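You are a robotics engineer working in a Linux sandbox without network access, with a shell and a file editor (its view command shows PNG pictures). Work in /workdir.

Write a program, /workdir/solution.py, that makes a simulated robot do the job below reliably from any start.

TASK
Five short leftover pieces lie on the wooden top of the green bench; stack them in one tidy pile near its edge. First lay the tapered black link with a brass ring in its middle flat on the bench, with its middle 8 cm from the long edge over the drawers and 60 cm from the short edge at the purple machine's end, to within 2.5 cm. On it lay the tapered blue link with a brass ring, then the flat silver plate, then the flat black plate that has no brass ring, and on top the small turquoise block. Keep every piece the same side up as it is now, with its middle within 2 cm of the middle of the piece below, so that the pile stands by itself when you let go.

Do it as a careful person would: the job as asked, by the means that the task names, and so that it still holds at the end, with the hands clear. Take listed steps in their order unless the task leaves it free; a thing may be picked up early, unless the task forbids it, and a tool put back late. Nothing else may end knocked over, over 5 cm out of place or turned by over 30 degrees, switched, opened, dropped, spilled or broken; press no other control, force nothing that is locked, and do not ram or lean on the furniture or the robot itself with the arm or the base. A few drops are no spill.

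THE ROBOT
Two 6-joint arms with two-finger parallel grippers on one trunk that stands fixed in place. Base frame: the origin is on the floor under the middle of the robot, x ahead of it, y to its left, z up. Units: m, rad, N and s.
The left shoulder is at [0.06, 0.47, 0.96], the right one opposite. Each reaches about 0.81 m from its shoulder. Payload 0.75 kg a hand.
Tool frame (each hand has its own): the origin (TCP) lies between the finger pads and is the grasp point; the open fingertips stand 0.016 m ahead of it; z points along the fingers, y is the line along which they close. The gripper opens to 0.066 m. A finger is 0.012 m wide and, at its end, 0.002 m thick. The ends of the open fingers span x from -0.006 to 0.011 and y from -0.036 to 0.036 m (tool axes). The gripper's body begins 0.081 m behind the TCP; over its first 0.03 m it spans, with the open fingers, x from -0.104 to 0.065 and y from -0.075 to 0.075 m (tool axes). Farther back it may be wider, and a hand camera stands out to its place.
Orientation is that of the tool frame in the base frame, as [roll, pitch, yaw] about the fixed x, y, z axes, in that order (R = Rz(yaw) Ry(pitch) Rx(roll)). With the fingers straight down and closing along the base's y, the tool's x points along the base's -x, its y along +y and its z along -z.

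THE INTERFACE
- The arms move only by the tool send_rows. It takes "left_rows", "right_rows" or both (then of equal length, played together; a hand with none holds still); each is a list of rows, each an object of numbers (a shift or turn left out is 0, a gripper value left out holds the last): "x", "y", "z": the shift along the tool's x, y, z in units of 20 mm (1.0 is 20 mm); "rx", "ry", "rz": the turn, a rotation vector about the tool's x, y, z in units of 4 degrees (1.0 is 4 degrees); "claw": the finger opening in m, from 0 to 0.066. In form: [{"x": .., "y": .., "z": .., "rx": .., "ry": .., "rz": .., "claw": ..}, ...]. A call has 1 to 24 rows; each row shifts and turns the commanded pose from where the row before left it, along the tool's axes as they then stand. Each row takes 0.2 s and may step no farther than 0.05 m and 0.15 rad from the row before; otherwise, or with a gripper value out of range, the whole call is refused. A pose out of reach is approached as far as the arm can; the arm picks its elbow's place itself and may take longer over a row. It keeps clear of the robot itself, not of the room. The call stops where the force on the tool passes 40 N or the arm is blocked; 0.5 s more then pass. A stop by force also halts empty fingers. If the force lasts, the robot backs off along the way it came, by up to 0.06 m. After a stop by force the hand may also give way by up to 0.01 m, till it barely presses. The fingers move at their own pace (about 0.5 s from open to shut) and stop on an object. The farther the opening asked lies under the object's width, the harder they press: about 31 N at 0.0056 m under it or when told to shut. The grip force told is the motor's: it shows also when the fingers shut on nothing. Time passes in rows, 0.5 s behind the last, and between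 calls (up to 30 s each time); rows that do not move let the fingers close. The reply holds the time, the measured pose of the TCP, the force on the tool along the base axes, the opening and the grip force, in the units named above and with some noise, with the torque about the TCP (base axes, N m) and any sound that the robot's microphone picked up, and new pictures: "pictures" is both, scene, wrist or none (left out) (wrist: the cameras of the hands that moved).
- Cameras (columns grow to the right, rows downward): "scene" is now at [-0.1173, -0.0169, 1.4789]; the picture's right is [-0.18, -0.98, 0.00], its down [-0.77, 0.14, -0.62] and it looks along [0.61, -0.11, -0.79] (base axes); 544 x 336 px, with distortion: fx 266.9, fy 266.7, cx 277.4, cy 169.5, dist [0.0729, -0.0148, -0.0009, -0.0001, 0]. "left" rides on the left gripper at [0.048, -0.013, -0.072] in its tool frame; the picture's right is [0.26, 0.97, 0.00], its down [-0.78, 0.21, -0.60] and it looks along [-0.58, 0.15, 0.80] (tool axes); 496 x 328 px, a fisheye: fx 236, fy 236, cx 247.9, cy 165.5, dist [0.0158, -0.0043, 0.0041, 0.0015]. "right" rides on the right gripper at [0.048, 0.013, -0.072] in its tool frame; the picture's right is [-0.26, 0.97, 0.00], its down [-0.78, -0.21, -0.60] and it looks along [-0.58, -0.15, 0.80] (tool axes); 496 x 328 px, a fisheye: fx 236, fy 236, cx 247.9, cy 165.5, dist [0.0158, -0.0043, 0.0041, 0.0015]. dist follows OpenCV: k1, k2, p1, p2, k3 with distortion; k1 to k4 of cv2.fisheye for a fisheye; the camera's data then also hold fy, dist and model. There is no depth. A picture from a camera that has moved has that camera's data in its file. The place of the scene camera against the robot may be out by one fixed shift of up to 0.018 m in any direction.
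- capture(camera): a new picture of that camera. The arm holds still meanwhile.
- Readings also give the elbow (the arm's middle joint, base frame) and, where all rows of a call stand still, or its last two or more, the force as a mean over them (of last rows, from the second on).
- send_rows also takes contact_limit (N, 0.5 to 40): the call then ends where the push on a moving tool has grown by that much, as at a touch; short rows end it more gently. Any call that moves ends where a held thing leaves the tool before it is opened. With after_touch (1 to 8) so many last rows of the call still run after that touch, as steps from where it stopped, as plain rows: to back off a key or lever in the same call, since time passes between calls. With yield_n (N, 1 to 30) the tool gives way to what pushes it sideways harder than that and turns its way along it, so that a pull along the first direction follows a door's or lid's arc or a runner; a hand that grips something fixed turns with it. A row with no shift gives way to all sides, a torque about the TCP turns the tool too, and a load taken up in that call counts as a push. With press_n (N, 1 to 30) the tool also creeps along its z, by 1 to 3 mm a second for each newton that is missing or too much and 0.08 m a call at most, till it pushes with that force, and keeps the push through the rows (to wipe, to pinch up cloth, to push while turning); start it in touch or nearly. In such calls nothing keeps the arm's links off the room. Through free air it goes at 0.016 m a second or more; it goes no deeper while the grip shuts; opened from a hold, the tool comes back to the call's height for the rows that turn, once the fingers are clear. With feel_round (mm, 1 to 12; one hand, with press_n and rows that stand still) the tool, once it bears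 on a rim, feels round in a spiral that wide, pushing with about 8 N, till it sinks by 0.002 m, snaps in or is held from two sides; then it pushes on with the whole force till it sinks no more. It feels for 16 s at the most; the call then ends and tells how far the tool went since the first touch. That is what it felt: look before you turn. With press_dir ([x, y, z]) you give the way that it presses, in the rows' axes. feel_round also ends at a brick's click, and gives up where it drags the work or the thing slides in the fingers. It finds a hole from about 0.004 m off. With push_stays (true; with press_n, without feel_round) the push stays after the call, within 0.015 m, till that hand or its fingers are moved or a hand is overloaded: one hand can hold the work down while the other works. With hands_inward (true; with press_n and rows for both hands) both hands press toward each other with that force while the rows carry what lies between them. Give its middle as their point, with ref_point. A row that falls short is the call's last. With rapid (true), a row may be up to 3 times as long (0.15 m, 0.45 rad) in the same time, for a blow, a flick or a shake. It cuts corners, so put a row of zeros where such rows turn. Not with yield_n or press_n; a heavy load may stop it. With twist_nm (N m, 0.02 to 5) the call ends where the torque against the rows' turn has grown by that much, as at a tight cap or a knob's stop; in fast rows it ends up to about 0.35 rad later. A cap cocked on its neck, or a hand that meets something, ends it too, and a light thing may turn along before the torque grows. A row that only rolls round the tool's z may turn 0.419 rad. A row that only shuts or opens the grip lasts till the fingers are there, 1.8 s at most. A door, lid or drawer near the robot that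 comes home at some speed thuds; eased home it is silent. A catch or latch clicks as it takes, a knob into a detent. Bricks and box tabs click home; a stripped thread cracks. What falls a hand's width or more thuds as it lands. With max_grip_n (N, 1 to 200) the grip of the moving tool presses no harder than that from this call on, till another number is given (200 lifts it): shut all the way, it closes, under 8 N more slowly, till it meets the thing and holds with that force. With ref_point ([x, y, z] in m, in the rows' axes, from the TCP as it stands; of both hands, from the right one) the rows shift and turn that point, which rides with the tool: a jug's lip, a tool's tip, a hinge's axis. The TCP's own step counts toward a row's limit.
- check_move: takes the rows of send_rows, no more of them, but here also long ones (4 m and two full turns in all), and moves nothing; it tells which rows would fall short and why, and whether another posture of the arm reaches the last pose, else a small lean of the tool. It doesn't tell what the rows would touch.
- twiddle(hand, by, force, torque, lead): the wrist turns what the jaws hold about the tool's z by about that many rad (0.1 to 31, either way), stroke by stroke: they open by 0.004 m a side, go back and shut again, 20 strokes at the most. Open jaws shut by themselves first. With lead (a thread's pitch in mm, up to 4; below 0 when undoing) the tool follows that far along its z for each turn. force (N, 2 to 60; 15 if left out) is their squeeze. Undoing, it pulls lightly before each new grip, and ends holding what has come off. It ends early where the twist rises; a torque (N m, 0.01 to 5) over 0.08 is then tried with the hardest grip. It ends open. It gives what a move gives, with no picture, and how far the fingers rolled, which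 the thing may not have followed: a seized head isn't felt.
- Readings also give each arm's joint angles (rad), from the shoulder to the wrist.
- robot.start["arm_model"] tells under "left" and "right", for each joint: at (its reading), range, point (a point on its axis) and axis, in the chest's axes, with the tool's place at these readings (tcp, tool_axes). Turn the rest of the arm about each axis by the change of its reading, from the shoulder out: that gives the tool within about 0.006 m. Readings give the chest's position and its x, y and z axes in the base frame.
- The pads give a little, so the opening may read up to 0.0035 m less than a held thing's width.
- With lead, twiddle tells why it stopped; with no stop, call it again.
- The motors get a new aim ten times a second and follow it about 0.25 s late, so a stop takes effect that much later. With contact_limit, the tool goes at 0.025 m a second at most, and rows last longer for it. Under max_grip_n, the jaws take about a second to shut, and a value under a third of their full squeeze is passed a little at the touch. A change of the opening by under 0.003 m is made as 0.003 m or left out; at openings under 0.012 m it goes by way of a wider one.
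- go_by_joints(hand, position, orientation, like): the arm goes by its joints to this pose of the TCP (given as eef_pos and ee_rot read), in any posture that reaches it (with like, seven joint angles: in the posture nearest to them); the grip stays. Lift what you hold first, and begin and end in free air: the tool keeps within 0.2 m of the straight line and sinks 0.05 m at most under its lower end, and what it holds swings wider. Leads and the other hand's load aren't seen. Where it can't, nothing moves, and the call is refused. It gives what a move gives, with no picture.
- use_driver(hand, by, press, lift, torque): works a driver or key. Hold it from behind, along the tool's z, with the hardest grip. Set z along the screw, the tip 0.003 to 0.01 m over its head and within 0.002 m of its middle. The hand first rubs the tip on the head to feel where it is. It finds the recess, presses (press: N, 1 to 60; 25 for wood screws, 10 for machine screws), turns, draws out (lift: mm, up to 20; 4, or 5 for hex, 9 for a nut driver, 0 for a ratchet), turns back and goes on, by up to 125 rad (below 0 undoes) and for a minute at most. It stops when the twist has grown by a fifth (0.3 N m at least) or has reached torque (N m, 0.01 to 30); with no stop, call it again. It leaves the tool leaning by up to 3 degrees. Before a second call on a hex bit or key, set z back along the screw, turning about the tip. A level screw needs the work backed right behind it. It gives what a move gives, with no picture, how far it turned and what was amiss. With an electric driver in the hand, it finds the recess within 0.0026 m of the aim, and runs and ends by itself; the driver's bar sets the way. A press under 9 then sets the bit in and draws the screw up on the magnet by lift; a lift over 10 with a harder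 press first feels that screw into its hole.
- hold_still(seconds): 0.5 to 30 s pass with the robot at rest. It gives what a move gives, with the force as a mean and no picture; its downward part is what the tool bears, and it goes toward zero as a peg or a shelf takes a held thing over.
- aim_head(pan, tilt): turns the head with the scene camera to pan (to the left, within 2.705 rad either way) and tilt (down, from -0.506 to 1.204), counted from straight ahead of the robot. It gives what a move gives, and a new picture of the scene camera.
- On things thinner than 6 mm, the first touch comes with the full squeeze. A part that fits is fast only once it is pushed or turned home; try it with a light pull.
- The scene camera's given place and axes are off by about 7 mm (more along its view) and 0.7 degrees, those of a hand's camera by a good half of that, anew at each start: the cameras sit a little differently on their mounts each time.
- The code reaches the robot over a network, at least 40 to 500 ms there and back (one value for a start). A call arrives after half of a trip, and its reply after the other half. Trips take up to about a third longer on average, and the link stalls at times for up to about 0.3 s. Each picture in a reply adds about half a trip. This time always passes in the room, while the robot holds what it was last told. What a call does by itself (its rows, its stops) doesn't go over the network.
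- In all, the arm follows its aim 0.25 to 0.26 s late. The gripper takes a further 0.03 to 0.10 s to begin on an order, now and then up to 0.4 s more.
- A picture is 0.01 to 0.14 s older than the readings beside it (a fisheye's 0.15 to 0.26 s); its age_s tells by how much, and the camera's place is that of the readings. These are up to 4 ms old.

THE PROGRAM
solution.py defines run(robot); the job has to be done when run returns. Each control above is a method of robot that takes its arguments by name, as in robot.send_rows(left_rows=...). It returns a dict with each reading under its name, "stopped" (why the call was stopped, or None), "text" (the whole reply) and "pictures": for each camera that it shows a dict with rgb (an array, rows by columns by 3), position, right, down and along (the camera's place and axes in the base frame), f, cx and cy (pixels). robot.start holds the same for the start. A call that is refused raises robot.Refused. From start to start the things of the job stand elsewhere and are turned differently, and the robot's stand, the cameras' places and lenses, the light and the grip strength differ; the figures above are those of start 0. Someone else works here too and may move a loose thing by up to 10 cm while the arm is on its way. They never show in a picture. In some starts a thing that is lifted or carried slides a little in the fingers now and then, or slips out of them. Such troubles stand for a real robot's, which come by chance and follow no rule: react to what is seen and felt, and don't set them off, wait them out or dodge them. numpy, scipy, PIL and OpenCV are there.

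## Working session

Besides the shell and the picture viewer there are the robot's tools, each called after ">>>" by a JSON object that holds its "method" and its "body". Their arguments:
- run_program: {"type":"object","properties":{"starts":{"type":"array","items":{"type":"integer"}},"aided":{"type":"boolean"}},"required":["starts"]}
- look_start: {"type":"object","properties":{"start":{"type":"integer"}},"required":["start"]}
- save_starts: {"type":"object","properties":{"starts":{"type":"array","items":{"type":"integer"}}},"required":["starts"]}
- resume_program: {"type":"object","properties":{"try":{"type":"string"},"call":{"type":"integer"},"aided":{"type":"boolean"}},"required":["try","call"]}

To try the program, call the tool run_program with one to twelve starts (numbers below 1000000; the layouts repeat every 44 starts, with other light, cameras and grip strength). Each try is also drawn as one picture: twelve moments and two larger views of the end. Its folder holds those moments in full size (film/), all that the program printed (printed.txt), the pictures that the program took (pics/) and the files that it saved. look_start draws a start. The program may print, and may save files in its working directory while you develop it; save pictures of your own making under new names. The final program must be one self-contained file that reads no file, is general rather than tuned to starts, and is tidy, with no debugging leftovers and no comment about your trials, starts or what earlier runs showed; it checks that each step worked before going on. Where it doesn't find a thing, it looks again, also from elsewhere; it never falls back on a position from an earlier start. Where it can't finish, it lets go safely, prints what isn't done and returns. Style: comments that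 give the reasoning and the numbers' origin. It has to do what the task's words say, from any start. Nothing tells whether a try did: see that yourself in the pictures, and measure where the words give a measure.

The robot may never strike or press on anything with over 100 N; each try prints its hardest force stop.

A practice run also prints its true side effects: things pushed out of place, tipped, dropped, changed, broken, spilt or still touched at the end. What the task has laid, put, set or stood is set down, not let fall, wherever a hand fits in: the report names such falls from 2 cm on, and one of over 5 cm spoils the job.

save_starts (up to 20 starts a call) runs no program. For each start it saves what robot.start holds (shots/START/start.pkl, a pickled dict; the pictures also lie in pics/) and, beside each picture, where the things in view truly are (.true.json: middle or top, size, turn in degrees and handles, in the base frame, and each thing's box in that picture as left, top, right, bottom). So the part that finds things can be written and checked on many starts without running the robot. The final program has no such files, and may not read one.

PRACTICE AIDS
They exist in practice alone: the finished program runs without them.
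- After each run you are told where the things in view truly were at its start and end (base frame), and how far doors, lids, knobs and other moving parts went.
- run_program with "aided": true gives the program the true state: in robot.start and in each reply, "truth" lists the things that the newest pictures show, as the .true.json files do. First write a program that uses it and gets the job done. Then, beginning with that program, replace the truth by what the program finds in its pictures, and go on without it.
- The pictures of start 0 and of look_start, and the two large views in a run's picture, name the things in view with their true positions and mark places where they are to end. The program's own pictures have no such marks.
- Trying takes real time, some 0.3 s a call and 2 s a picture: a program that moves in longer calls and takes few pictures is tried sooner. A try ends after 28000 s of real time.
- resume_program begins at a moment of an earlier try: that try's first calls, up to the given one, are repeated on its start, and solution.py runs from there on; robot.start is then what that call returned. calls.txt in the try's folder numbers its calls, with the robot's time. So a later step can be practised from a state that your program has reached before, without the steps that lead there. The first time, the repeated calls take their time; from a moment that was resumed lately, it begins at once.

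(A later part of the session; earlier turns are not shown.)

```bash
cd /workdir; cat src/70_job*; cat dev/harness.py
```

```text
# ---------------------------------------------------------------- the job

class Job:
    def __init__(self, robot):
        self.world = World(robot)
        self.arms = [Arm(robot, side) for side in ("left", "right")]

    def prepare(self):
        for arm in self.arms:
            arm.line(arm.hand().shifted(0.05 * UP))
            arm.park()
            arm.calibrate()
        self.world.survey(self.world.find_bench())
        for arm in self.arms:
            arm.stand = self.world.stand(self.world.head.state)

    def look(self, arm):
        """Take a hand picture and fit the load, the hand and the pieces; gives the view and the
        pieces seen."""
        view = arm.picture()
        view.cover(fingers(arm.opening), arm.mount)
        if arm.load:
            self.gauge_load(arm, view)
            view.cover([(arm.load.solid, arm.load.pose)], arm.mount)
        return view, self.world.track(view, arm.camera)

    @staticmethod
    def gauge_load(arm, view):
        """Find how the piece sits in the fingers now: it may have slid or swung between them."""
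        load, camera = arm.load, Body(None, arm.mount)
        load.loosen([4 * MM, 0.5 * MM, 3 * MM, 1 * DEG, 4 * DEG, 1 * DEG])
        fits = [EdgeFit(view, camera, [load], (8, 6, 4, 3, 2, 1.5))]
        if fits[0].support[load] < 0.7:
            fits += [EdgeFit(view, camera, [load], (12, 8, 6, 4, 3, 2, 1.5),
                             {load: load.state + (x * MM, 0, z * MM, 0, swing * DEG, 0)})
                     for x, z, swing in box((-8, 0, 8), (0, 5), (-12, 0, 12))]
        fit = max(fits, key=lambda fit: fit.merit)
        if fit.support[load] > 0.4:
            fit.adopt()

    def sight(self, arm, piece):
        """Look, and insist on seeing this piece."""
        view, seen = self.look(arm)
        if piece not in seen:
            raise Setback(f"the {piece.name} isn't where it was")
        return view

    def pick(self, planner, grasp):
        """Grip the piece and lift it; gives the grasp as it has turned out."""
        arm, piece = grasp.arm, planner.piece
        arm.grip(grasp.opening)
        # First from high enough for any error of the arm, then from just over the piece.
        arm.reach_out(planner.hover(grasp))
        self.sight(arm, piece)
        if not np.isfinite(strain(arm, planner.grip_pose(grasp))):
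            raise Setback(f"the {piece.name} is out of this grip's reach")
        arm.settle(backed(planner.grip_pose(grasp), piece.solid.size[2] + 8 * MM), 4 * MM)
        self.sight(arm, piece)
        arm.settle(backed(planner.grip_pose(grasp), piece.solid.size[2] + 3 * MM))
        arm.line(planner.grip_pose(grasp), step=4 * MM)
        self.sight(arm, piece)
        arm.settle(planner.grip_pose(grasp))
        miss = (piece.pose.inverse() @ arm.hand()).p - grasp.hold.p - grasp.aside
        if np.linalg.norm(miss[:2]) > 6 * MM or miss[2] > 0.3 * piece.solid.size[2]:
            raise Setback(f"the fingers didn't get round the {piece.name}")
        arm.grip(0.0)
        if arm.opening < piece.solid.size[1] - 10 * MM:
            raise Setback(f"the fingers missed the {piece.name}")
        # The fingers centre the piece, and square it unless their opening tells otherwise.
        skew = grasp.skew if arm.opening > piece.solid.size[1] + 2 * MM else 0
        held = arm.hand().inverse() @ piece.pose @ flat((0, 0, 0), (grasp.skew - skew) * DEG)
        held.p[1] = 0
        arm.load = Body(piece.solid, held, [2 * MM] * 3 + [(10 if grasp.skew else 2) * DEG] * 3)
        piece.body, piece.under = None, None
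        arm.line(arm.hand().shifted(CARRY * UP), step=6 * MM)
        return grasp._replace(skew=skew)

    def held(self, grasp):
        """The grasp with the hold as last seen, and the held piece's place."""
        arm = grasp.arm
        if arm.opening < 15 * MM:
            raise Setback("the piece has slipped out")
        load = arm.hand() @ arm.load.pose
        return grasp._replace(hold=arm.load.pose.inverse()), flat(load.p, load.yaw)

    def lookout(self, planner, grasp, view, place, under):
        """A place beside the pile from which its top shows past the held piece and the fingers."""
        def cost(aside):
            hand = aside @ grasp.hold
            shown = len(contour(view, hand @ grasp.arm.mount, under.solid, under.pose, [])[0])
            return strain(grasp.arm, hand) + 20 * (1 - shown / len(under.solid.points)) \
                + 20 * aside.apart(place) + 100 * max(0.04 - aside.p[0], 0)

        start = self.held(grasp)[1]
        asides = [place @ Pose((x * MM, y * MM, 0)) for x in (-60, -30, 0, 30, 60)
                  for y in (-55, -40, 0, 40, 55) if x or y]
        return cheapest([(cost(aside), aside) for aside in asides],
                        lambda aside: 0 if planner.route(grasp, start, aside) else np.inf)[1]

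    def carry(self, planner, grasp, place):
        grasp, start = self.held(grasp)
        hands = place and planner.route(grasp, start.shifted(-10 * MM * UP), place)
        if not hands:
            raise Setback(f"no clear way for the {planner.piece.name}")
        grasp.arm.line(hands[0])
        grasp.arm.follow(hands[1:])

    def put(self, planner, grasp):
        """Carry the held piece to the next place on its way and set it down."""
        arm, piece = grasp.arm, planner.piece
        view, _ = self.look(arm)
        grasp, start = self.held(grasp)
        place = planner.onward(grasp, start.shifted(-CARRY * UP))[1]
        under = place and place.p[2] > MM and self.world.support_at(place.p) or None
        if under:
            self.carry(planner, grasp, self.lookout(planner, grasp, view, place, under))
            self.sight(arm, under)
            place = flat(under.top.p, place.yaw + wrap(under.pose.yaw - place.yaw, np.pi))
        else:
            self.carry(planner, grasp, place)
            self.look(arm)
        # The piece may slide to the last, so check it as it stands, before letting go.
        for _ in range(3):
            arm.settle(place.shifted(10 * MM * UP) @ self.held(grasp)[0].hold)
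            arm.touch_down(place @ self.held(grasp)[0].hold)
            self.look(arm)
            standing = self.held(grasp)[1]
            if standing.apart(place) < 5 * MM and abs(standing.p[2] - place.p[2]) < 6 * MM:
                break
            arm.line(arm.hand().shifted(10 * MM * UP), step=5 * MM)
        else:
            raise Setback(f"the {piece.name} doesn't come to rest at its place")
        self.release(arm, piece, grasp.opening)
        self.look(arm)

    def release(self, arm, piece, opening):
        """Open, note where the piece is left, and rise clear of it."""
        if arm.load:
            left = arm.hand() @ arm.load.pose
            piece.lay(left, self.world.support_at(left.p), doubt=5 * MM)
        arm.load = None
        arm.grip(opening)
        arm.line(backed(arm.hand(), 0.05), step=7 * MM)

    def move(self, piece, goal):
        """Take a piece to its goal or a step towards it; False if there is no way to."""
        planner = Planner(self.world, self.arms, piece, goal)
        grasp = planner.choose()
        if not grasp:
            return False
        arm = grasp.arm
        try:
            grasp = self.pick(planner, grasp)
            self.put(planner, grasp)
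        except Setback as trouble:
            print("Setback:", trouble)
            self.recover(piece, grasp)
        arm.line(arm.hand().shifted(0.08 * UP), step=25 * MM)
        arm.park()
        return True

    def recover(self, piece, grasp):
        """Leave the hand empty and over the things, with a held piece set down at a free place."""
        arm = grasp.arm
        if arm.load and arm.opening > 15 * MM:
            try:
                return self.put(Planner(self.world, self.arms, piece, None), grasp)
            except Setback:
                if arm.load and arm.opening > 15 * MM:
                    arm.touch_down(arm.hand())
        return self.release(arm, piece, grasp.opening)

    def misfit(self, level):
        """How far a piece is from its place in the pile; infinite if it lies on something else."""
        piece, under = self.world.pieces[level], self.world.pieces[level - 1] if level else None
        if not piece.body or piece.under is not under:
            return np.inf
        return piece.pose.apart(under.pose if under else GOAL)

    def step(self):
        """Make the next move; False once the pile stands."""
        world = self.world
        level = next((i for i in range(len(ORDER)) if self.misfit(i) > 12 * MM), None)
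        if level is None:
            return False
        piece = world.pieces[level]
        if not piece.body:
            raise Setback(f"the {piece.name} can't be found")
        goal = world.pieces[level - 1].top if level else GOAL
        if piece in world.uncovered() and self.move(piece, goal):
            return True
        # Something is in the way: put aside the loose piece nearest to this one or to the pile.
        others = [other for other in world.uncovered() if world.pieces.index(other) > level]
        for other in sorted(others, key=lambda o: min(o.pose.apart(piece.pose), o.pose.apart(goal))):
            if min(other.pose.apart(piece.pose), other.pose.apart(goal)) < 0.13 \
                    and self.move(other, None):
                return True
        raise Setback(f"there is no way to bring the {piece.name} to the pile")


def run(robot):
    job = Job(robot)
    try:
        job.prepare()
        # Five moves do it, ten if each needs a stop; the rest is for setbacks.
        for _ in range(25):
            if not job.step():
                print("The pile stands.")
                return
            job.world.survey()
    except (Setback, robot.Refused) as trouble:
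        print("Stopped:", trouble)
    print("Not in the pile:", ", ".join(piece.name for i, piece in enumerate(job.world.pieces)
                                        if job.misfit(i) > 20 * MM) or "nothing")


# ================================================================ practice harness (not part of the final program)
import pickle as _pickle, time as _time, traceback as _tb
_LINES, _CALLS, _T = [], [], {'pieces': {}, 'frame': None, 'job': None, 'call': 0}
_KIND = {'black link': 'rocker link', 'blue link': 'rocker link', 'silver plate': 'brake adapter',
         'black plate': 'brake adapter', 'turquoise block': 'hose block'}
def _f(a, k=1e3, d=1): return '[' + ' '.join('%.*f' % (d, x * k) for x in np.ravel(a)) + ']'
def _log(*a): _LINES.append('%3d %s' % (len(_CALLS), ' '.join(map(str, a))))
def _truth(r):
    _T['now'] = []
    for t in r.get('truth') or []:
        if t['name'] == 'wheel bench': _T['frame'] = np.array([t['centre'][0] - .344, t['centre'][1] - .8, .9])
    for t in r.get('truth') or []:
        if t['name'] in _KIND.values(): _T['now'].append(t)
def _err(name, solid, pose):
    c = [t for t in _T.get('now', []) if t['name'] == _KIND[name]]
    if not c or _T['frame'] is None: return ''
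    mid = pose((0, 0, solid.size[2] / 2))
    t = min(c, key=lambda t: np.linalg.norm(np.array(t['centre']) - _T['frame'] - mid))
    d = mid - (np.array(t['centre']) - _T['frame'])
    if np.linalg.norm(d) > .12: return ''
    dy = wrap(pose.yaw + np.pi * (solid is LINK_TURNED) - t['yaw'] * DEG, 2 * np.pi if solid in TURNED else np.pi)
    return ' err%s %.1f%s' % (_f(d), dy / DEG, ' TILT%s' % t['tilt'] if t.get('tilt') else '')
class _Robot:
    def __init__(s, robot): s._r, s.start, s.Refused = robot, robot.start, robot.Refused; _truth(robot.start)
    def __getattr__(s, name):
        def call(**k):
            try: r = getattr(s._r, name)(**k)
            except s.Refused as e:
                _CALLS.append((name, k, str(e))); _log('REFUSED', name, e); raise
            _CALLS.append((name, k, r))
            if r.get('pictures'): _truth(r)
            if r.get('stopped'): _log('STOPPED', r['stopped'])
            return r
        return call
def _wrap(cls, name, after=None, before=None):
    f = getattr(cls, name)
    def g(*a, **k):
        if before: before(*a, **k)
        try: r = f(*a, **k)
        except Setback as e:
            if not getattr(e, 'logged', 0): _log('SETBACK in', name, e); e.logged = 1
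            raise
        if after: after(r, *a, **k)
        return r
    setattr(cls, name, staticmethod(g) if isinstance(cls.__dict__[name], staticmethod) else g)
def _short(p): return p.name[:3] + p.name.split()[1][0]
def _pieces(w, seen=None):
    return ' | '.join('%s%s %.0f%s%s' % (_short(p), _f(p.pose.p, d=0), p.pose.yaw / DEG, '^' * bool(p.under), _err(p.name, p.solid, p.pose))
                      for p in w.lying() if seen is None or p in seen)
def _look_before(job, arm): _T['h0'] = arm.hand()
def _look_after(r, job, arm):
    h = arm.hand(); s = 'look %s hand%s moved%s%s' % (arm.side[0], _f(h.p, d=0), _f(h.minus(_T['h0'])[:3]), _f(h.minus(_T['h0'])[3:], 1 / DEG))
    if arm.load:
        L = h @ arm.load.pose
        s += ' LOAD%s tilt%s%s' % (_f(L.p), _f(L.R[2, :2], 1 / DEG), _err(_T['piece'].name, arm.load.solid, L))
    _log(s, '::', _pieces(job.world, r[1]))
_wrap(Job, 'look', _look_after, _look_before)
_wrap(Job, 'gauge_load', lambda r, arm, view: _log('  load state', _f(arm.load.state[:3]), _f(arm.load.state[3:], 1 / DEG), 'open %.1f' % (arm.opening * 1e3)))
_wrap(World, 'survey', lambda r, w, *a: _log('SURVEY', _pieces(w), 'lost', [p.name for p in r], 'clutter', len(w.clutter)))
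def _pick_before(job, pl, g):
    _T['piece'] = pl.piece; h = pl.grip_pose(g)
    _log('PICK', pl.piece.name, g.arm.side, 'lean %.0f skew %d aside %.0f' % (np.arcsin(h.R[2, 0]) / DEG, g.skew, np.linalg.norm(g.aside) * 1e3), 'q', _f(g.arm.joints_for(h), 1, 2))
_wrap(Job, 'pick', None, _pick_before)
_wrap(Job, 'put', None, lambda job, pl, g: _log('PUT skew', g.skew))
_wrap(Job, 'carry', lambda r, job, pl, g, place: _log('  carried to', _f(place.p, d=0), '%.0f' % (place.yaw / DEG)))
_wrap(Arm, 'settle', lambda r, arm, hand, *a: _log('  settle miss', _f(arm.hand().minus(hand)[:3]), _f(arm.hand().minus(hand)[3:], 1 / DEG), 'lag', _f(arm.lag[:, :3], d=0)))
_wrap(Arm, 'touch_down', lambda r, arm, hand: _log('  touch miss', _f(arm.hand().minus(hand)[:3]), 'F', arm.reply[arm.side + '_contact_force']))
_wrap(Arm, 'grip', lambda r, arm, o: _log('  grip %.0f -> %.1f' % (o * 1e3, arm.opening * 1e3), 'hand', _f(arm.hand().p)))
_wrap(Arm, 'calibrate', lambda r, arm: _log('mount', arm.side, _f(arm.mount.p - _T['m0'].p)), lambda arm: _T.update(m0=arm.mount))
_run = run
def run(robot):
    t0 = _time.process_time()
    try: _run(_Robot(robot))
    except Exception: _log(_tb.format_exc()); raise
    finally:
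        _log('cpu %.0f' % (_time.process_time() - t0))
        open('log.txt', 'w').write('\n'.join(_LINES) + '\n')
        if not getattr(robot, 'replay', 0): _pickle.dump((robot.start, _CALLS), open('calls.pkl', 'wb'))
```

```bash
cd /workdir; ls runs; awk '$1>=140 && $1<=180' runs/008_start3/log.txt | cut -c1-260
```

```text
002_start1
003_start0
004_start0
004_start1
004_start10
004_start11
004_start13
004_start17
004_start2
004_start5
004_start7
004_start9
005_start10
005_start13
006_start10
006_start13
007_start0
008_start3
140 SURVEY blal[80 597 0] 90 err[-1.1 -0.9 0.0] 0.3 | blul[80 596 16] 90^ err[-0.1 -0.9 0.3] 0.2 | silp[79 597 31] 90^ err[0.3 -1.0 -0.8] 0.1 | blap[127 925 -0] 0 err[-0.6 1.0 -0.0] 0.1 | turb[271 611 0] 91 err[0.1 -1.0 0.0] 0.8 lost [] clutter 1
140 PICK black plate left lean 0 skew 0 aside 0 q [-0.29 0.24 1.82 0.03 1.13 -0.27]
141   grip 60 -> 59.7 hand [-19.4 1258.1 236.5]
145 look l hand[122 929 97] moved[-5.6 3.7 -2.7][-0.5 0.5 0.8] :: blap[128 925 -0] 1 err[-0.0 0.5 -0.0] 0.7
146   settle miss [0.2 0.1 -0.0] [-0.2 0.2 0.0] lag [-2 -26 -15 4 -1 4]
147 look l hand[128 924 34] moved[-0.5 -0.6 -2.3][-0.1 -0.3 0.0] :: blap[129 924 -0] 1 err[0.6 0.4 -0.0] 0.7
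148   settle miss [0.2 -0.6 -0.0] [-0.3 -0.2 0.1] lag [-2 -26 -15 4 0 4]
150 look l hand[128 925 16] moved[0.1 0.1 -1.5][0.0 0.1 0.0] :: blap[128 924 -0] 1 err[0.1 0.5 -0.0] 0.7
151   settle miss [-0.0 0.2 -0.9] [0.2 0.3 -0.2] lag [-2 -29 -13 4 1 0]
152   grip 0 -> 39.5 hand [128.3 924.2 18.7]
153 PUT skew 0
154   load state [-0.9 -0.0 -0.2] [0.0 0.6 -0.2] open 39.5
154 look l hand[128 924 48] moved[0.1 0.1 0.7][-0.1 -0.1 0.0] LOAD[129.1 923.7 29.4] tilt[-0.9 -0.1] err[0.2 0.7 -0.6] 0.6 :: 
156   carried to [134 627 41] 90
157   load state [-1.1 0.0 -0.2] [0.1 0.7 -0.1] open 39.5
157 look l hand[132 622 65] moved[-2.7 -5.3 -0.4][0.2 -0.6 -0.4] LOAD[131.6 623.3 46.6] tilt[0.1 -0.3] err[-3.4 0.3 -0.4] 0.1 TILT1 :: silp[76 597 32] 90^ err[-3.2 -1.3 -0.2] 0.1 | turb[268 612 0] 90 err[-2.8 -0.5 0.0] 0.1
163   settle miss [0.3 -0.1 3.6] [-0.4 -0.1 -0.1] lag [-4 -47 -13 2 -1 4]
166   touch miss [0.1 -0.2 -0.5] F [-7.4, 12.5, 3.1]
167   load state [-1.2 0.1 -0.1] [-0.2 1.4 -0.2] open 39.5
167 look l hand[77 594 61] moved[1.5 -1.0 1.5][-0.2 -0.2 0.2] LOAD[77.4 595.6 42.7] tilt[-1.2 0.0] err[-1.6 -0.3 0.7] 0.4 :: turb[267 613 0] 91 err[-3.8 0.8 0.0] 0.6
168   grip 60 -> 59.5 hand [77.2 594.6 57.7]
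170 look l hand[82 594 104] moved[3.0 0.8 -1.2][-0.1 0.0 0.0] :: blap[81 595 42] 90^ err[1.8 -0.7 -0.3] 0.2 | turb[269 612 0] 91 err[-2.1 0.5 0.0] 0.8
177 SURVEY blal[78 596 0] 90 err[-3.2 -1.5 0.0] 0.3 | blul[78 595 16] 90^ err[-2.2 -1.5 0.3] 0.2 | silp[77 596 32] 90^ err[6.2 1.4 -0.2] 6.1 | blap[79 595 41] 90^ err[-0.2 -0.7 -0.5] 0.2 | turb[270 612 0] 91 err[-1.4 -0.4 0.0] 0.8 lost [] clutter 1
177 PICK turquoise block left lean 40 skew 0 aside 0 q [-0.55 0.96 0.82 -0.64 1.13 -1.86]
178   grip 50 -> 49.5 hand [-26.7 1259.5 225.5]
```

>>> {"method": "run_program", "body": {"starts": [0,1,5,6], "aided": true}}

```text
start 0: the program ran to its end; ended at 603 s after 338 calls; force stops 0; side effects: brake adapter tipped; picture: runs/009_start0/film.png
truly, at the start (base frame, m): rocker link middle [0.523, -0.029, 0.908], turned 90.0 degrees; wheel bench middle [0.694, 0.2, 0.45], turned -90.0 degrees; rocker link middle [0.531, 0.23, 0.908], turned 90.0 degrees; brake adapter middle [0.428, -0.197, 0.905], turned 90.0 degrees; brake adapter middle [0.499, 0.4, 0.905], turned -180.0 degrees; hose block middle [0.553, 0.083, 0.91], turned 90.0 degrees; spoke threader crank middle [0.6, -0.553, 0.944], turned to 0.0 degrees (shut 0.0, open 360.0); thread rolling die middle [0.615, -0.454, 0.962], turned to 0.0 degrees (shut 0.0, open 360.0); spoke clamp jaw middle [0.572, -0.38, 0.965], slid to 0.0 (shut 0.0, open 0.034); spoke clamp lever middle [0.64, -0.38, 1.002], turned to 0.0 degrees (shut 0.0, open 60.0); spoke tension meter middle [0.45, 0.597, 0.91], turned -90.0 degrees; gauge needle middle [0.772, 0.095, 1.07], turned to 135.0 degrees (shut 0.0, open 270.0); rotor feeler middle [0.764, 0.075, 0.995], slid to 0.0 (shut 0.0, open 0.02)
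truly, at the end (base frame, m): rocker link middle [0.433, 0.002, 0.908], turned 89.0 degrees; wheel bench middle [0.694, 0.2, 0.45], turned -90.0 degrees; rocker link middle [0.433, -0.002, 0.924], turned 89.0 degrees; brake adapter middle [0.369, -0.009, 0.905], turned 100.0 degrees; brake adapter middle [0.424, -0.002, 0.937], turned -91.0 degrees; hose block middle [0.428, 0.001, 0.952], turned 89.0 degrees; red spoke key middle [0.45, 0.7, 0.904], turned -70.0 degrees; spoke tension meter middle [0.45, 0.597, 0.91], turned -90.0 degrees; rim feeler middle [0.638, 0.78, 1.09], slid to 0.0 (shut 0.0, open 0.02); spoke threader crank middle [0.6, -0.553, 0.944], turned to 0.0 degrees (shut 0.0, open 360.0)
truly, parts that move: spoke threader crank turns from 0 (shut) to 360 (open) degrees: 0 at the start, 0 to 0 on the way, 0 at the end; thread rolling die turns from 0 (shut) to 360 (open) degrees: 0 at the start, 0 to 0 on the way, 0 at the end; spoke clamp jaw slides from 0 (shut) to 34 (open) mm: 0 at the start, 0 to 0 on the way, 0 at the end; spoke clamp lever turns from 0 (shut) to 60 (open) degrees: 0 at the start, 0 to 0 on the way, 0 at the end; gauge needle turns from 0 (shut) to 270 (open) degrees: 135 at the start, 135 to 135 on the way, 135 at the end; rotor feeler slides from 0 (shut) to 20 (open) mm: 0 at the start, 0 to 0 on the way, 0 at the end; rim feeler slides from 0 (shut) to 20 (open) mm: 0 at the start, 0 to 0 on the way, 0 at the end; rotor on the gauge turns from 0 (shut) to 360 (open) degrees: 0 at the start, 0 to 0 on the way, 0 at the end
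Setback: the blue link isn't where it was
Setback: the silver plate doesn't come to rest at its place
The pile stands.

start 1: the program ran to its end; ended at 1726 s after 670 calls; force stops 18, the hardest at 49 N; side effects: none; picture: runs/009_start1/film.png
truly, at the start (base frame, m): rocker link middle [0.313, -0.097, 0.908], turned 90.0 degrees; wheel bench middle [0.644, 0.2, 0.45], turned -90.0 degrees; rocker link middle [0.34, 0.185, 0.908], turned 90.0 degrees; brake adapter middle [0.483, -0.25, 0.905], turned 90.0 degrees; brake adapter middle [0.56, 0.288, 0.905], turned -180.0 degrees; hose block middle [0.605, 0.116, 0.91], turned 90.0 degrees; spoke clamp jaw middle [0.522, -0.38, 0.965], slid to 0.0 (shut 0.0, open 0.034); spoke clamp lever middle [0.59, -0.38, 1.002], turned to 0.0 degrees (shut 0.0, open 60.0)
truly, at the end (base frame, m): rocker link middle [0.356, 0.018, 0.908], turned 98.0 degrees; wheel bench middle [0.644, 0.2, 0.45], turned -90.0 degrees; rocker link middle [0.396, -0.003, 0.908], turned 100.0 degrees; brake adapter middle [0.483, -0.25, 0.905], turned 90.0 degrees; brake adapter middle [0.56, 0.288, 0.905], turned -180.0 degrees; hose block middle [0.605, 0.116, 0.91], turned 90.0 degrees; red spoke key middle [0.4, 0.7, 0.904], turned -70.0 degrees; rim feeler middle [0.588, 0.78, 1.09], slid to 0.0 (shut 0.0, open 0.02); spoke tension meter middle [0.46, 0.5, 0.91], turned -90.0 degrees; spoke threader crank middle [0.55, -0.553, 0.944], turned to 0.0 degrees (shut 0.0, open 360.0); thread rolling die middle [0.564, -0.454, 0.962], turned to 0.0 degrees (shut 0.0, open 360.0)
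truly, parts that move: spoke clamp jaw slides from 0 (shut) to 34 (open) mm: 0 at the start, 0 to 0 on the way, 0 at the end; spoke clamp lever turns from 0 (shut) to 60 (open) degrees: 0 at the start, 0 to 0 on the way, 0 at the end; spoke threader crank turns from 0 (shut) to 360 (open) degrees: 0 at the start, 0 to 0 on the way, 0 at the end; rim feeler slides from 0 (shut) to 20 (open) mm: 0 at the start, 0 to 0 on the way, 0 at the end; thread rolling die turns from 0 (shut) to 360 (open) degrees: 0 at the start, 0 to 0 on the way, 0 at the end; wheel bench upper right drawer slides from 0 (shut) to 380 (open) mm: 0 at the start, 0 to 0 on the way, 0 at the end; rotor feeler slides from 0 (shut) to 20 (open) mm: 0 at the start, 0 to 0 on the way, 0 at the end; wheel bench lower right drawer slides from 0 (shut) to 380 (open) mm: 0 at the start, 0 to 0 on the way, 0 at the end
 force on the tool passed its limit at 41 N (the readings are from after the stop); the commanded pose is now the measured one
Setback: the fingers didn't get round the blue link
Setback: the fingers didn't get round the blue link
Setback: stopped in row 3 (left hand): the force on the tool passed its limit at 40 N (the readings are from after the stop); the commanded pose is now the measured one
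Setback: stopped in row 2 (right hand): the force on the tool passed its limit at 40 N (the readings are from after the stop); the commanded pose is now the measured one
Setback: stopped in row 2 (right hand): the force on the tool passed its limit at 46 N (the readings are from after the stop); the commanded pose is now the measured one
Setback: stopped in row 2 (right hand): the force on the tool passed its limit at 48 N (the readings are from after the stop); the commanded pose is now the measured one
Setback: stopped in row 2 (right hand): the force on the tool passed its limit at 43 N (the readings are from after the stop); the commanded pose is now the measured one
Setback: stopped in row 2 (right hand): the force on the tool passed its limit at 40 N (the readings are from after the stop); the commanded pose is now the measured one
Setback: stopped in row 1 (right hand): the force on the tool passed its limit at 49 N (the readings are from after the stop); the commanded pose is now the measured one
Setback: stopped in row 2 (right hand): the force on the tool passed its limit at 40 N (the readings are from after the stop); the commanded pose is now the measured one
Setback: stopped in row 1 (right hand): the force on the tool passed its limit at 40 N (the readings are from after the stop); the commanded pose is now the measured one
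Setback: stopped in row 2 (right hand): the force on the tool passed its limit at 42 N (the readings are from after the stop); the commanded pose is now the measured one
Setback: stopped in row 2 (right hand): the force on the tool passed its limit at 41 N (the readings are from after the stop); the commanded pose is now the measured one
Setback: stopped in row 2 (right hand): the force on the tool passed its limit at 41 N (the readings are from after the stop); the commanded pose is now the measured one
Setback: stopped in row 2 (right hand): the force on the tool passed its limit at 40 N (the readings are from after the stop); the commanded pose is now the measured one
Not in the pile: silver plate, black plate, turquoise block

start 5: the program ran to its end; ended at 1394 s after 749 calls; force stops 23, the hardest at 47 N; side effects: none; picture: runs/009_start5/film.png
truly, at the start (base frame, m): rocker link middle [0.484, 0.04, 0.908], turned 90.0 degrees; wheel bench middle [0.694, 0.3, 0.45], turned -90.0 degrees; rocker link middle [0.413, 0.225, 0.908], turned 90.0 degrees; brake adapter middle [0.536, -0.135, 0.905], turned 90.0 degrees; brake adapter middle [0.531, 0.295, 0.905], turned -180.0 degrees; hose block middle [0.549, 0.166, 0.91], turned 90.0 degrees; spoke clamp jaw middle [0.572, -0.28, 0.965], slid to 0.0 (shut 0.0, open 0.034); spoke clamp lever middle [0.64, -0.28, 1.002], turned to 0.0 degrees (shut 0.0, open 60.0)
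truly, at the end (base frame, m): rocker link middle [0.432, 0.103, 0.908], turned 90.0 degrees; wheel bench middle [0.694, 0.3, 0.45], turned -90.0 degrees; rocker link middle [0.431, 0.102, 0.924], turned 89.0 degrees; brake adapter middle [0.536, -0.135, 0.905], turned 90.0 degrees; brake adapter middle [0.531, 0.295, 0.905], turned -180.0 degrees; hose block middle [0.549, 0.166, 0.91], turned 90.0 degrees; spoke tension meter middle [0.45, 0.647, 0.91], turned -90.0 degrees; red spoke key middle [0.45, 0.8, 0.904], turned -70.0 degrees
truly, parts that move: spoke clamp jaw slides from 0 (shut) to 34 (open) mm: 0 at the start, 0 to 0 on the way, 0 at the end; spoke clamp lever turns from 0 (shut) to 60 (open) degrees: 0 at the start, 0 to 0 on the way, 0 at the end; spoke threader crank turns from 0 (shut) to 360 (open) degrees: 0 at the start, 0 to 0 on the way, 0 at the end; rotor feeler slides from 0 (shut) to 20 (open) mm: 0 at the start, 0 to 0 on the way, 0 at the end; rotor on the gauge turns from 0 (shut) to 360 (open) degrees: 0 at the start, 0 to 0 on the way, 0 at the end; wheel bench upper right drawer slides from 0 (shut) to 380 (open) mm: 0 at the start, 0 to 0 on the way, 0 at the end; wheel bench lower right drawer slides from 0 (shut) to 380 (open) mm: 0 at the start, 0 to 0 on the way, 0 at the end; rim feeler slides from 0 (shut) to 20 (open) mm: 0 at the start, 0 to 0 on the way, 0 at the end
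after the stop); the commanded pose is now the measured one
Setback: stopped in row 2 (right hand): the force on the tool passed its limit at 44 N (the readings are from after the stop); the commanded pose is now the measured one
Setback: stopped in row 2 (right hand): the force on the tool passed its limit at 47 N (the readings are from after the stop); the commanded pose is now the measured one
Setback: stopped in row 2 (right hand): the force on the tool passed its limit at 40 N (the readings are from after the stop); the commanded pose is now the measured one
Setback: stopped in row 2 (right hand): the force on the tool passed its limit at 40 N (the readings are from after the stop); the commanded pose is now the measured one
Setback: stopped in row 2 (right hand): the force on the tool passed its limit at 40 N (the readings are from after the stop); the commanded pose is now the measured one
Setback: stopped in row 2 (right hand): the force on the tool passed its limit at 40 N (the readings are from after the stop); the commanded pose is now the measured one
Setback: stopped in row 2 (right hand): the force on the tool passed its limit at 42 N (the readings are from after the stop); the commanded pose is now the measured one
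Setback: stopped in row 1 (right hand): the force on the tool passed its limit at 40 N (the readings are from after the stop); the commanded pose is now the measured one
Setback: stopped in row 2 (right hand): the force on the tool passed its limit at 44 N (the readings are from after the stop); the commanded pose is now the measured one
Setback: stopped in row 2 (right hand): the force on the tool passed its limit at 46 N (the readings are from after the stop); the commanded pose is now the measured one
Setback: stopped in row 2 (right hand): the force on the tool passed its limit at 40 N (the readings are from after the stop); the commanded pose is now the measured one
Setback: stopped in row 2 (right hand): the force on the tool passed its limit at 45 N (the readings are from after the stop); the commanded pose is now the measured one
Setback: stopped in row 2 (right hand): the force on the tool passed its limit at 40 N (the readings are from after the stop); the commanded pose is now the measured one
Setback: stopped in row 2 (right hand): the force on the tool passed its limit at 40 N (the readings are from after the stop); the commanded pose is now the measured one
Not in the pile: silver plate, black plate, turquoise block

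start 6: the program ran to its end; ended at 406 s after 213 calls; force stops 0; side effects: none; picture: runs/009_start6/film.png
truly, at the start (base frame, m): rocker link middle [0.378, 0.015, 0.908], turned 90.0 degrees; wheel bench middle [0.694, 0.3, 0.45], turned -90.0 degrees; rocker link middle [0.479, 0.262, 0.908], turned 90.0 degrees; brake adapter middle [0.51, -0.122, 0.905], turned 90.0 degrees; brake adapter middle [0.408, 0.285, 0.905], turned -180.0 degrees; hose block middle [0.618, 0.091, 0.91], turned 90.0 degrees; spoke clamp jaw middle [0.572, -0.28, 0.965], slid to 0.0 (shut 0.0, open 0.034); spoke clamp lever middle [0.64, -0.28, 1.002], turned to 0.0 degrees (shut 0.0, open 60.0)
truly, at the end (base frame, m): rocker link middle [0.433, 0.099, 0.908], turned 90.0 degrees; wheel bench middle [0.694, 0.3, 0.45], turned -90.0 degrees; rocker link middle [0.434, 0.099, 0.924], turned 90.0 degrees; brake adapter middle [0.437, 0.098, 0.937], turned 89.0 degrees; brake adapter middle [0.437, 0.098, 0.947], turned -91.0 degrees; hose block middle [0.437, 0.101, 0.962], turned 90.0 degrees; spoke tension meter middle [0.45, 0.656, 0.91], turned -90.0 degrees; red spoke key middle [0.45, 0.8, 0.904], turned -70.0 degrees; rim feeler middle [0.638, 0.88, 1.09], slid to 0.0 (shut 0.0, open 0.02)
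truly, parts that move: spoke clamp jaw slides from 0 (shut) to 34 (open) mm: 0 at the start, 0 to 0 on the way, 0 at the end; spoke clamp lever turns from 0 (shut) to 60 (open) degrees: 0 at the start, 0 to 0 on the way, 0 at the end; rim feeler slides from 0 (shut) to 20 (open) mm: 0 at the start, 0 to 0 on the way, 0 at the end; rotor feeler slides from 0 (shut) to 20 (open) mm: 0 at the start, 0 to 0 on the way, 0 at the end; wheel bench upper right drawer slides from 0 (shut) to 380 (open) mm: 0 at the start, 0 to 0 on the way, 0 at the end; wheel bench lower right drawer slides from 0 (shut) to 380 (open) mm: 0 at the start, 0 to 0 on the way, 0 at the end; rotor on the gauge turns from 0 (shut) to 360 (open) degrees: 0 at the start, 0 to 0 on the way, 0 at the end; thread rolling die turns from 0 (shut) to 360 (open) degrees: 0 at the start, 0 to 0 on the way, 0 at the end
Setback: the black link isn't where it was
The pile stands.
```

```bash
cd /workdir; grep -n "PICK\|SETBACK\|SURVEY\|STOPPED" runs/009_start0/log.txt | cut -c1-330
```

```text
5: 15 SURVEY blal[171 570 -0] 90 err[-2.0 -0.6 -0.0] -0.2 | blul[180 830 -0] 90 err[-1.4 0.2 -0.0] -0.3 | silp[76 402 0] 90 err[-1.7 -1.2 0.0] 0.5 | blap[147 1000 -0] 0 err[-1.7 0.5 -0.0] 0.5 | turb[201 682 -0] 90 err[-2.4 -0.5 -0.0] 0.3 lost [] clutter 1
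6: 15 PICK black link right lean 35 skew 0 aside 0 q [0.63 1.05 0.62 0.54 1.14 2.05]
27: 49 SURVEY blal[81 601 -0] 89 err[-1.9 -1.2 -0.0] 0.3 | blul[180 830 -0] 90 err[-1.5 0.0 -0.0] -0.4 | silp[76 402 -0] 90 err[-2.0 -1.1 -0.0] -0.0 | blap[148 1001 -0] 0 err[-1.1 0.6 -0.0] 0.1 | turb[201 683 0] 91 err[-1.8 -0.4 0.0] 0.6 lost [] clutter 2
28: 49 PICK blue link left lean 22 skew 0 aside 0 q [-0.31 0.70 1.17 -0.40 1.17 -1.75]
33: 57 SETBACK in pick the blue link isn't where it was
35: 65 SURVEY blal[81 601 -0] 89 err[-1.9 -1.3 -0.0] 0.2 | blul[136 800 -0] 95 err[-2.0 -1.1 -0.0] 0.4 | silp[76 402 -0] 90 err[-2.2 -1.0 -0.0] -0.3 | blap[148 1001 -0] -0 err[-0.8 0.5 -0.0] -0.3 | turb[201 683 -0] 91 err[-1.6 -0.3 -0.0] 0.9 lost [] clutter 1
36: 65 PICK blue link left lean 22 skew 0 aside 0 q [-0.41 0.60 1.33 -0.43 1.01 -1.95]
57:103 SURVEY blal[81 600 -0] 89 err[-2.2 -1.7 -0.0] 0.0 | blul[81 599 16] 90^ err[-2.6 -1.2 -0.1] 0.6 | silp[76 402 -0] 90 err[-2.2 -1.0 -0.0] -0.3 | blap[148 1001 0] -0 err[-1.1 0.6 0.0] -0.0 | turb[201 683 -0] 91 err[-1.6 -0.3 -0.0] 1.0 lost [] clutter 1
58:103 PICK silver plate right lean 30 skew 0 aside 0 q [0.41 0.48 1.58 0.62 0.98 1.64]
85:150 SETBACK in put the silver plate doesn't come to rest at its place
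98:172 SURVEY blal[81 601 -0] 89 err[-2.2 -1.4 -0.0] -0.2 | blul[35 611 -0] 85 err[-2.6 -1.8 -0.0] 0.6 | silp[79 448 0] 89 err[-2.0 -1.3 0.0] 0.2 | blap[148 1001 0] -0 err[-0.8 0.6 0.0] -0.2 | turb[201 683 -0] 91 err[-1.5 -0.3 -0.0] 1.1 lost [] clutter 2
99:172 PICK blue link left lean 22 skew 0 aside 7 q [-0.84 0.73 1.12 -0.36 1.01 -2.24]
120:211 SURVEY blal[81 600 0] 89 err[-1.7 -2.0 0.0] 0.3 | blul[82 597 16] 89^ err[-2.3 -1.1 -0.2] 0.5 | silp[79 448 0] 89 err[-2.0 -1.3 0.0] 0.0 | blap[148 1001 0] -0 err[-0.7 0.6 0.0] -0.1 | turb[202 683 -0] 91 err[-1.5 -0.4 -0.0] 1.1 lost [] clutter 2
121:211 PICK silver plate right lean 30 skew 0 aside 0 q [0.50 0.55 1.47 0.59 0.97 1.77]
142:250 SURVEY blal[80 599 0] 89 err[-2.7 -2.6 0.0] 0.3 | blul[81 596 16] 89^ err[-3.2 -1.7 -0.2] 0.4 | silp[83 598 32] 89^ err[-2.4 -1.7 -0.1] 0.4 | blap[148 1001 0] -0 err[-0.7 0.6 0.0] -0.2 | turb[201 683 -0] 91 err[-1.5 -0.4 -0.0] 1.1 lost [] clutter 2
143:250 PICK black plate left lean 22 skew 0 aside 0 q [-0.11 0.82 0.98 -0.09 1.70 -0.14]
164:292 SURVEY blal[75 601 0] 89 err[-8.3 -1.4 0.0] 0.3 | blul[75 597 16] 89^ err[-7.9 -0.5 -0.2] 0.4 | silp[77 600 32] 89^ err[2.9 -0.5 -0.1] 1.2 | blap[74 599 42] 89^ err[-0.5 -0.8 9.7] 0.8 | turb[202 683 -0] 91 err[-1.5 -0.4 -0.0] 1.1 lost [] clutter 2
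165:292 PICK turquoise block left lean 35 skew 0 aside 0 q [-0.48 1.00 0.75 -0.63 1.12 -1.94]
190:338 SURVEY blal[81 603 0] 89 err[-2.5 0.6 0.0] 0.3 | blul[81 599 16] 89^ err[-2.0 1.4 -0.2] 0.4 | silp[83 601 32] 89^ err[8.8 3.4 -0.1] 0.2 | blap[79 601 41] 90^ err[5.4 3.1 9.2] 1.0 | turb[80 600 51] 89^ err[2.2 -1.3 9.3] -0.1 lost [] clutter 2
```

View /workdir/runs/009_start0/film.png

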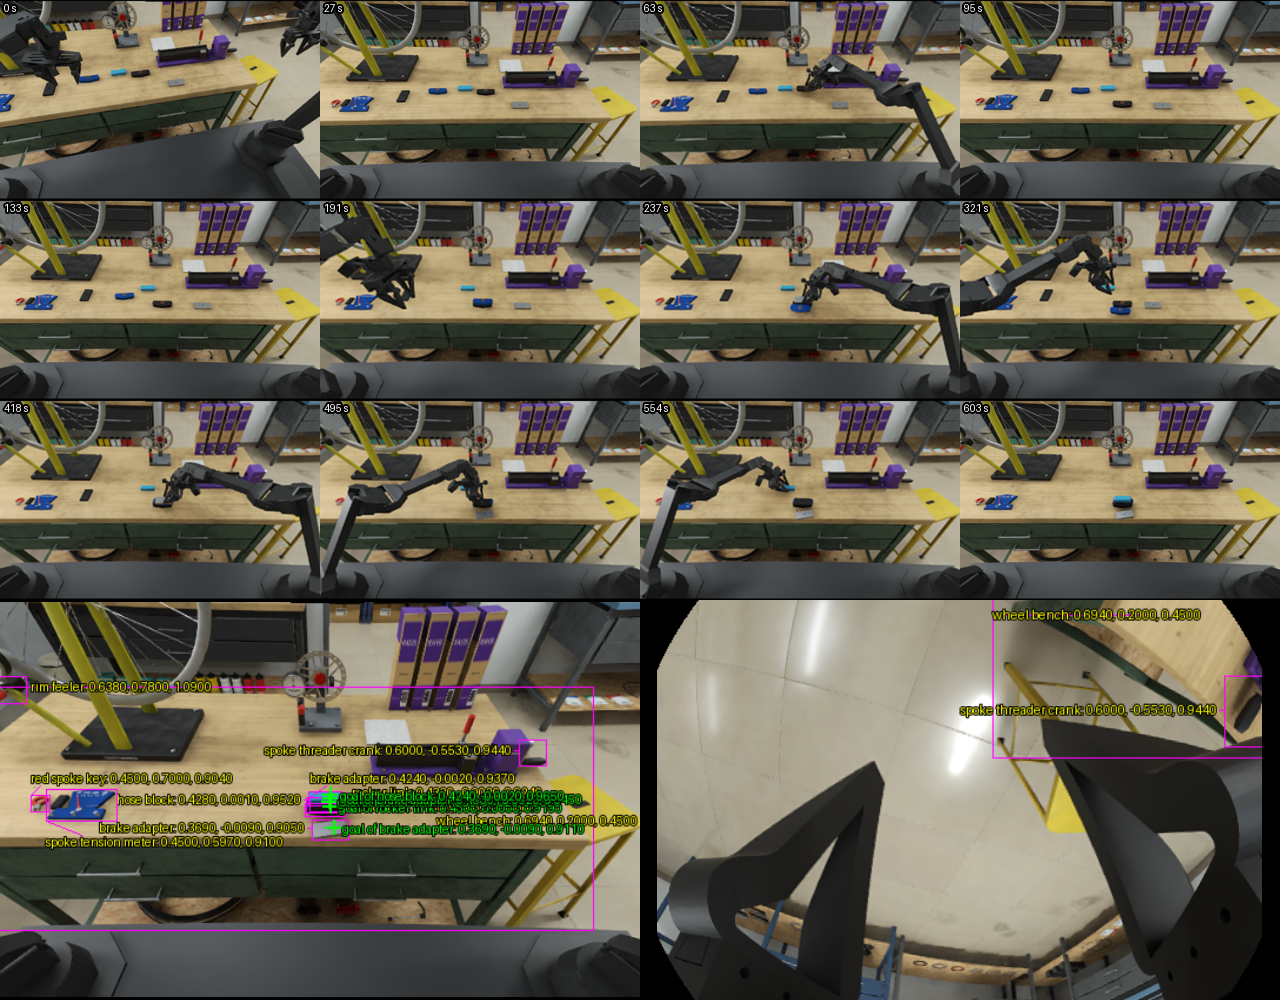

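```bash
cd /workdir; awk '($1>=120 && $1<=150) || ($1>=268 && $1<=290)' runs/009_start0/log.txt | cut -c1-250
```

```text
120   carried to [136 538 32] 90
121   load state [0.0 0.1 -0.1] [0.1 1.0 0.3] open 39.6
121 look r hand[136 534 58] moved[1.1 1.2 0.9][0.1 -0.1 -0.4] LOAD[135.8 539.1 39.3] tilt[0.3 0.6] err[-2.1 -1.0 0.3] 0.5 TILT1 :: blul[81 599 16] 90^ err[-2.5 -1.4 -0.1] 0.7
125   settle miss [-0.7 -0.5 -0.2] [-0.4 -0.2 0.4] lag [-2 -52 -13 3 -5 -2]
131   touch miss [-0.8 2.4 -14.9] F [3.1, 1.2, 6.9]
132   load state [0.2 0.1 -0.3] [0.2 0.8 0.3] open 39.6
132 look r hand[81 596 36] moved[0.4 -0.0 -0.2][-0.0 -0.0 0.1] LOAD[81.1 601.2 17.0] tilt[0.4 0.0] err[-1.9 -0.8 1.0] -0.0 :: 
135   settle miss [-0.6 -0.3 -0.6] [-0.0 -0.2 0.0] lag [-2 -50 -12 3 -5 -8]
142   touch miss [0.0 2.3 -14.7] F [-4.2, -4.2, 3.4]
143   load state [0.2 0.1 -0.4] [0.3 0.8 0.4] open 39.6
143 look r hand[81 595 36] moved[0.0 0.1 0.1][-0.1 -0.0 0.1] LOAD[81.6 601.2 17.5] tilt[0.6 0.1] err[-1.4 -0.9 1.5] 0.7 :: 
145   settle miss [0.8 -0.5 -0.6] [-0.0 -0.1 -0.3] lag [-2 -51 -19 3 -5 -8]
148   touch miss [-0.8 0.7 -6.2] F [2.4, 1.2, 3.5]
149   load state [0.1 0.0 -0.1] [0.5 0.7 0.4] open 39.6
149 look r hand[81 594 44] moved[0.1 -0.0 -0.4][-0.0 0.1 0.1] LOAD[80.6 599.3 25.0] tilt[-0.1 0.5] err[-1.4 -0.7 1.0] 0.2 TILT1 :: 
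150 SETBACK in put the silver plate doesn't come to rest at its place
150 PUT skew 0
268   grip 0 -> 39.6 hand [152.8 1001.0 19.2]
269 PUT skew 0
270   load state [-0.3 0.1 0.1] [0.3 0.4 0.0] open 39.6
270 look l hand[151 1001 71] moved[0.4 -0.2 1.3][-0.0 -0.1 -0.1] LOAD[148.0 1001.3 51.7] tilt[2.3 -0.8] err[-0.2 0.4 -0.3] 0.1 TILT3 :: 
272   carried to [138 658 42] 89
273   load state [-0.3 0.1 0.1] [0.3 -0.1 -0.0] open 39.6
273 look l hand[143 654 77] moved[5.1 -3.7 11.8][-0.5 -1.4 0.5] LOAD[143.3 649.6 57.3] tilt[1.2 -2.5] err[3.1 -0.5 11.3] 0.9 TILT2 :: silp[82 599 32] 89^ err[-3.2 -1.1 -0.1] 0.2
279   settle miss [0.4 0.6 -0.3] [0.1 0.1 0.1] lag [14 14 -83 22 60 -59]
282   touch miss [-1.4 -1.0 1.8] F [5.3, -5.7, -3.5]
283   load state [-0.2 0.1 -0.2] [0.4 0.2 0.0] open 39.6
283 look l hand[79 603 63] moved[-1.9 0.7 -0.5][0.1 0.4 0.5] LOAD[78.4 598.6 43.6] tilt[-0.6 0.3] err[4.4 -0.4 10.5] 0.9 TILT2 :: 
284   grip 60 -> 59.6 hand [78.8 602.5 62.6]
286 look l hand[74 621 117] moved[-2.4 -1.1 0.6][0.2 0.4 -0.5] :: blap[76 598 42] 89^ err[1.5 -1.9 9.9] 1.2
```

```bash
cd /workdir; cat > dev/calls.py <<'EOF'
import sys, pickle, numpy as np
run, a, b = sys.argv[1], int(sys.argv[2]), int(sys.argv[3])
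start, calls = pickle.load(open('runs/%s/calls.pkl' % run, 'rb'))
np.set_printoptions(precision=1, suppress=True, linewidth=200)
for i in range(a, b + 1):
    name, k, r = calls[i - 1]
    if isinstance(r, str): print(i, name, r); continue
    side = 'left' if 'left_rows' in k or k.get('hand') == 'left' else 'right'
    rows = k.get(side + '_rows', [])
    s = np.array([[w.get(c, 0) * 20 for c in 'xyz'] for w in rows]) if rows else np.zeros((1, 3))
    from scipy.spatial.transform import Rotation as R
    M = R.from_euler('xyz', r[side + '_ee_rot']).as_matrix()
    print(i, name[:6], side[0], len(rows), 't %.1f' % r['t'], 'cmd', s.sum(0) @ M.T, 'first', s[0] @ M.T, 'pos', np.array(r[side + '_eef_pos']) * 1e3, 'F', r[side + '_contact_force'], 'q', np.round(r[side + '_joint angles'], 3).tolist(), 'o %.1f' % (r[side + '_opening'] * 1e3), (r['stopped'] or '')[:30], r.get('sound', ''))
EOF
python3 dev/calls.py 009_start0 119 132; python3 dev/calls.py 009_start0 269 283; sed -n 120,126p runs/009_start0/calls.txt | cut -c1-200; ls runs/009_start0 runs/009_start0/film; ls runs/009_start0/pics | wc -l
```

```text
120 232.9 s send_rows
121 234.0 s send_rows
122 237.1 s send_rows
123 238.0 s send_rows
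124 238.9 s send_rows
125 239.8 s send_rows
126 241.2 s send_rows
runs/009_start0:
calls.txt
film
film.png
log.txt
pics
printed.txt
solution.py

runs/009_start0/film:
00_0s.png
01_27s.png
02_63s.png
03_95s.png
04_133s.png
05_191s.png
06_237s.png
07_321s.png
08_418s.png
09_495s.png
10_554s.png
11_603s.png
146Traceback (most recent call last):
  File "/workdir/dev/calls.py", line 3, in <module>
    start, calls = pickle.load(open('runs/%s/calls.pkl' % run, 'rb'))
                               ~~~~^^^^^^^^^^^^^^^^^^^^^^^^^^^^^^^^^
FileNotFoundError: [Errno 2] No such file or directory: 'runs/009_start0/calls.pkl'
Traceback (most recent call last):
  File "/workdir/dev/calls.py", line 3, in <module>
    start, calls = pickle.load(open('runs/%s/calls.pkl' % run, 'rb'))
                               ~~~~^^^^^^^^^^^^^^^^^^^^^^^^^^^^^^^^^
FileNotFoundError: [Errno 2] No such file or directory: 'runs/009_start0/calls.pkl'
```

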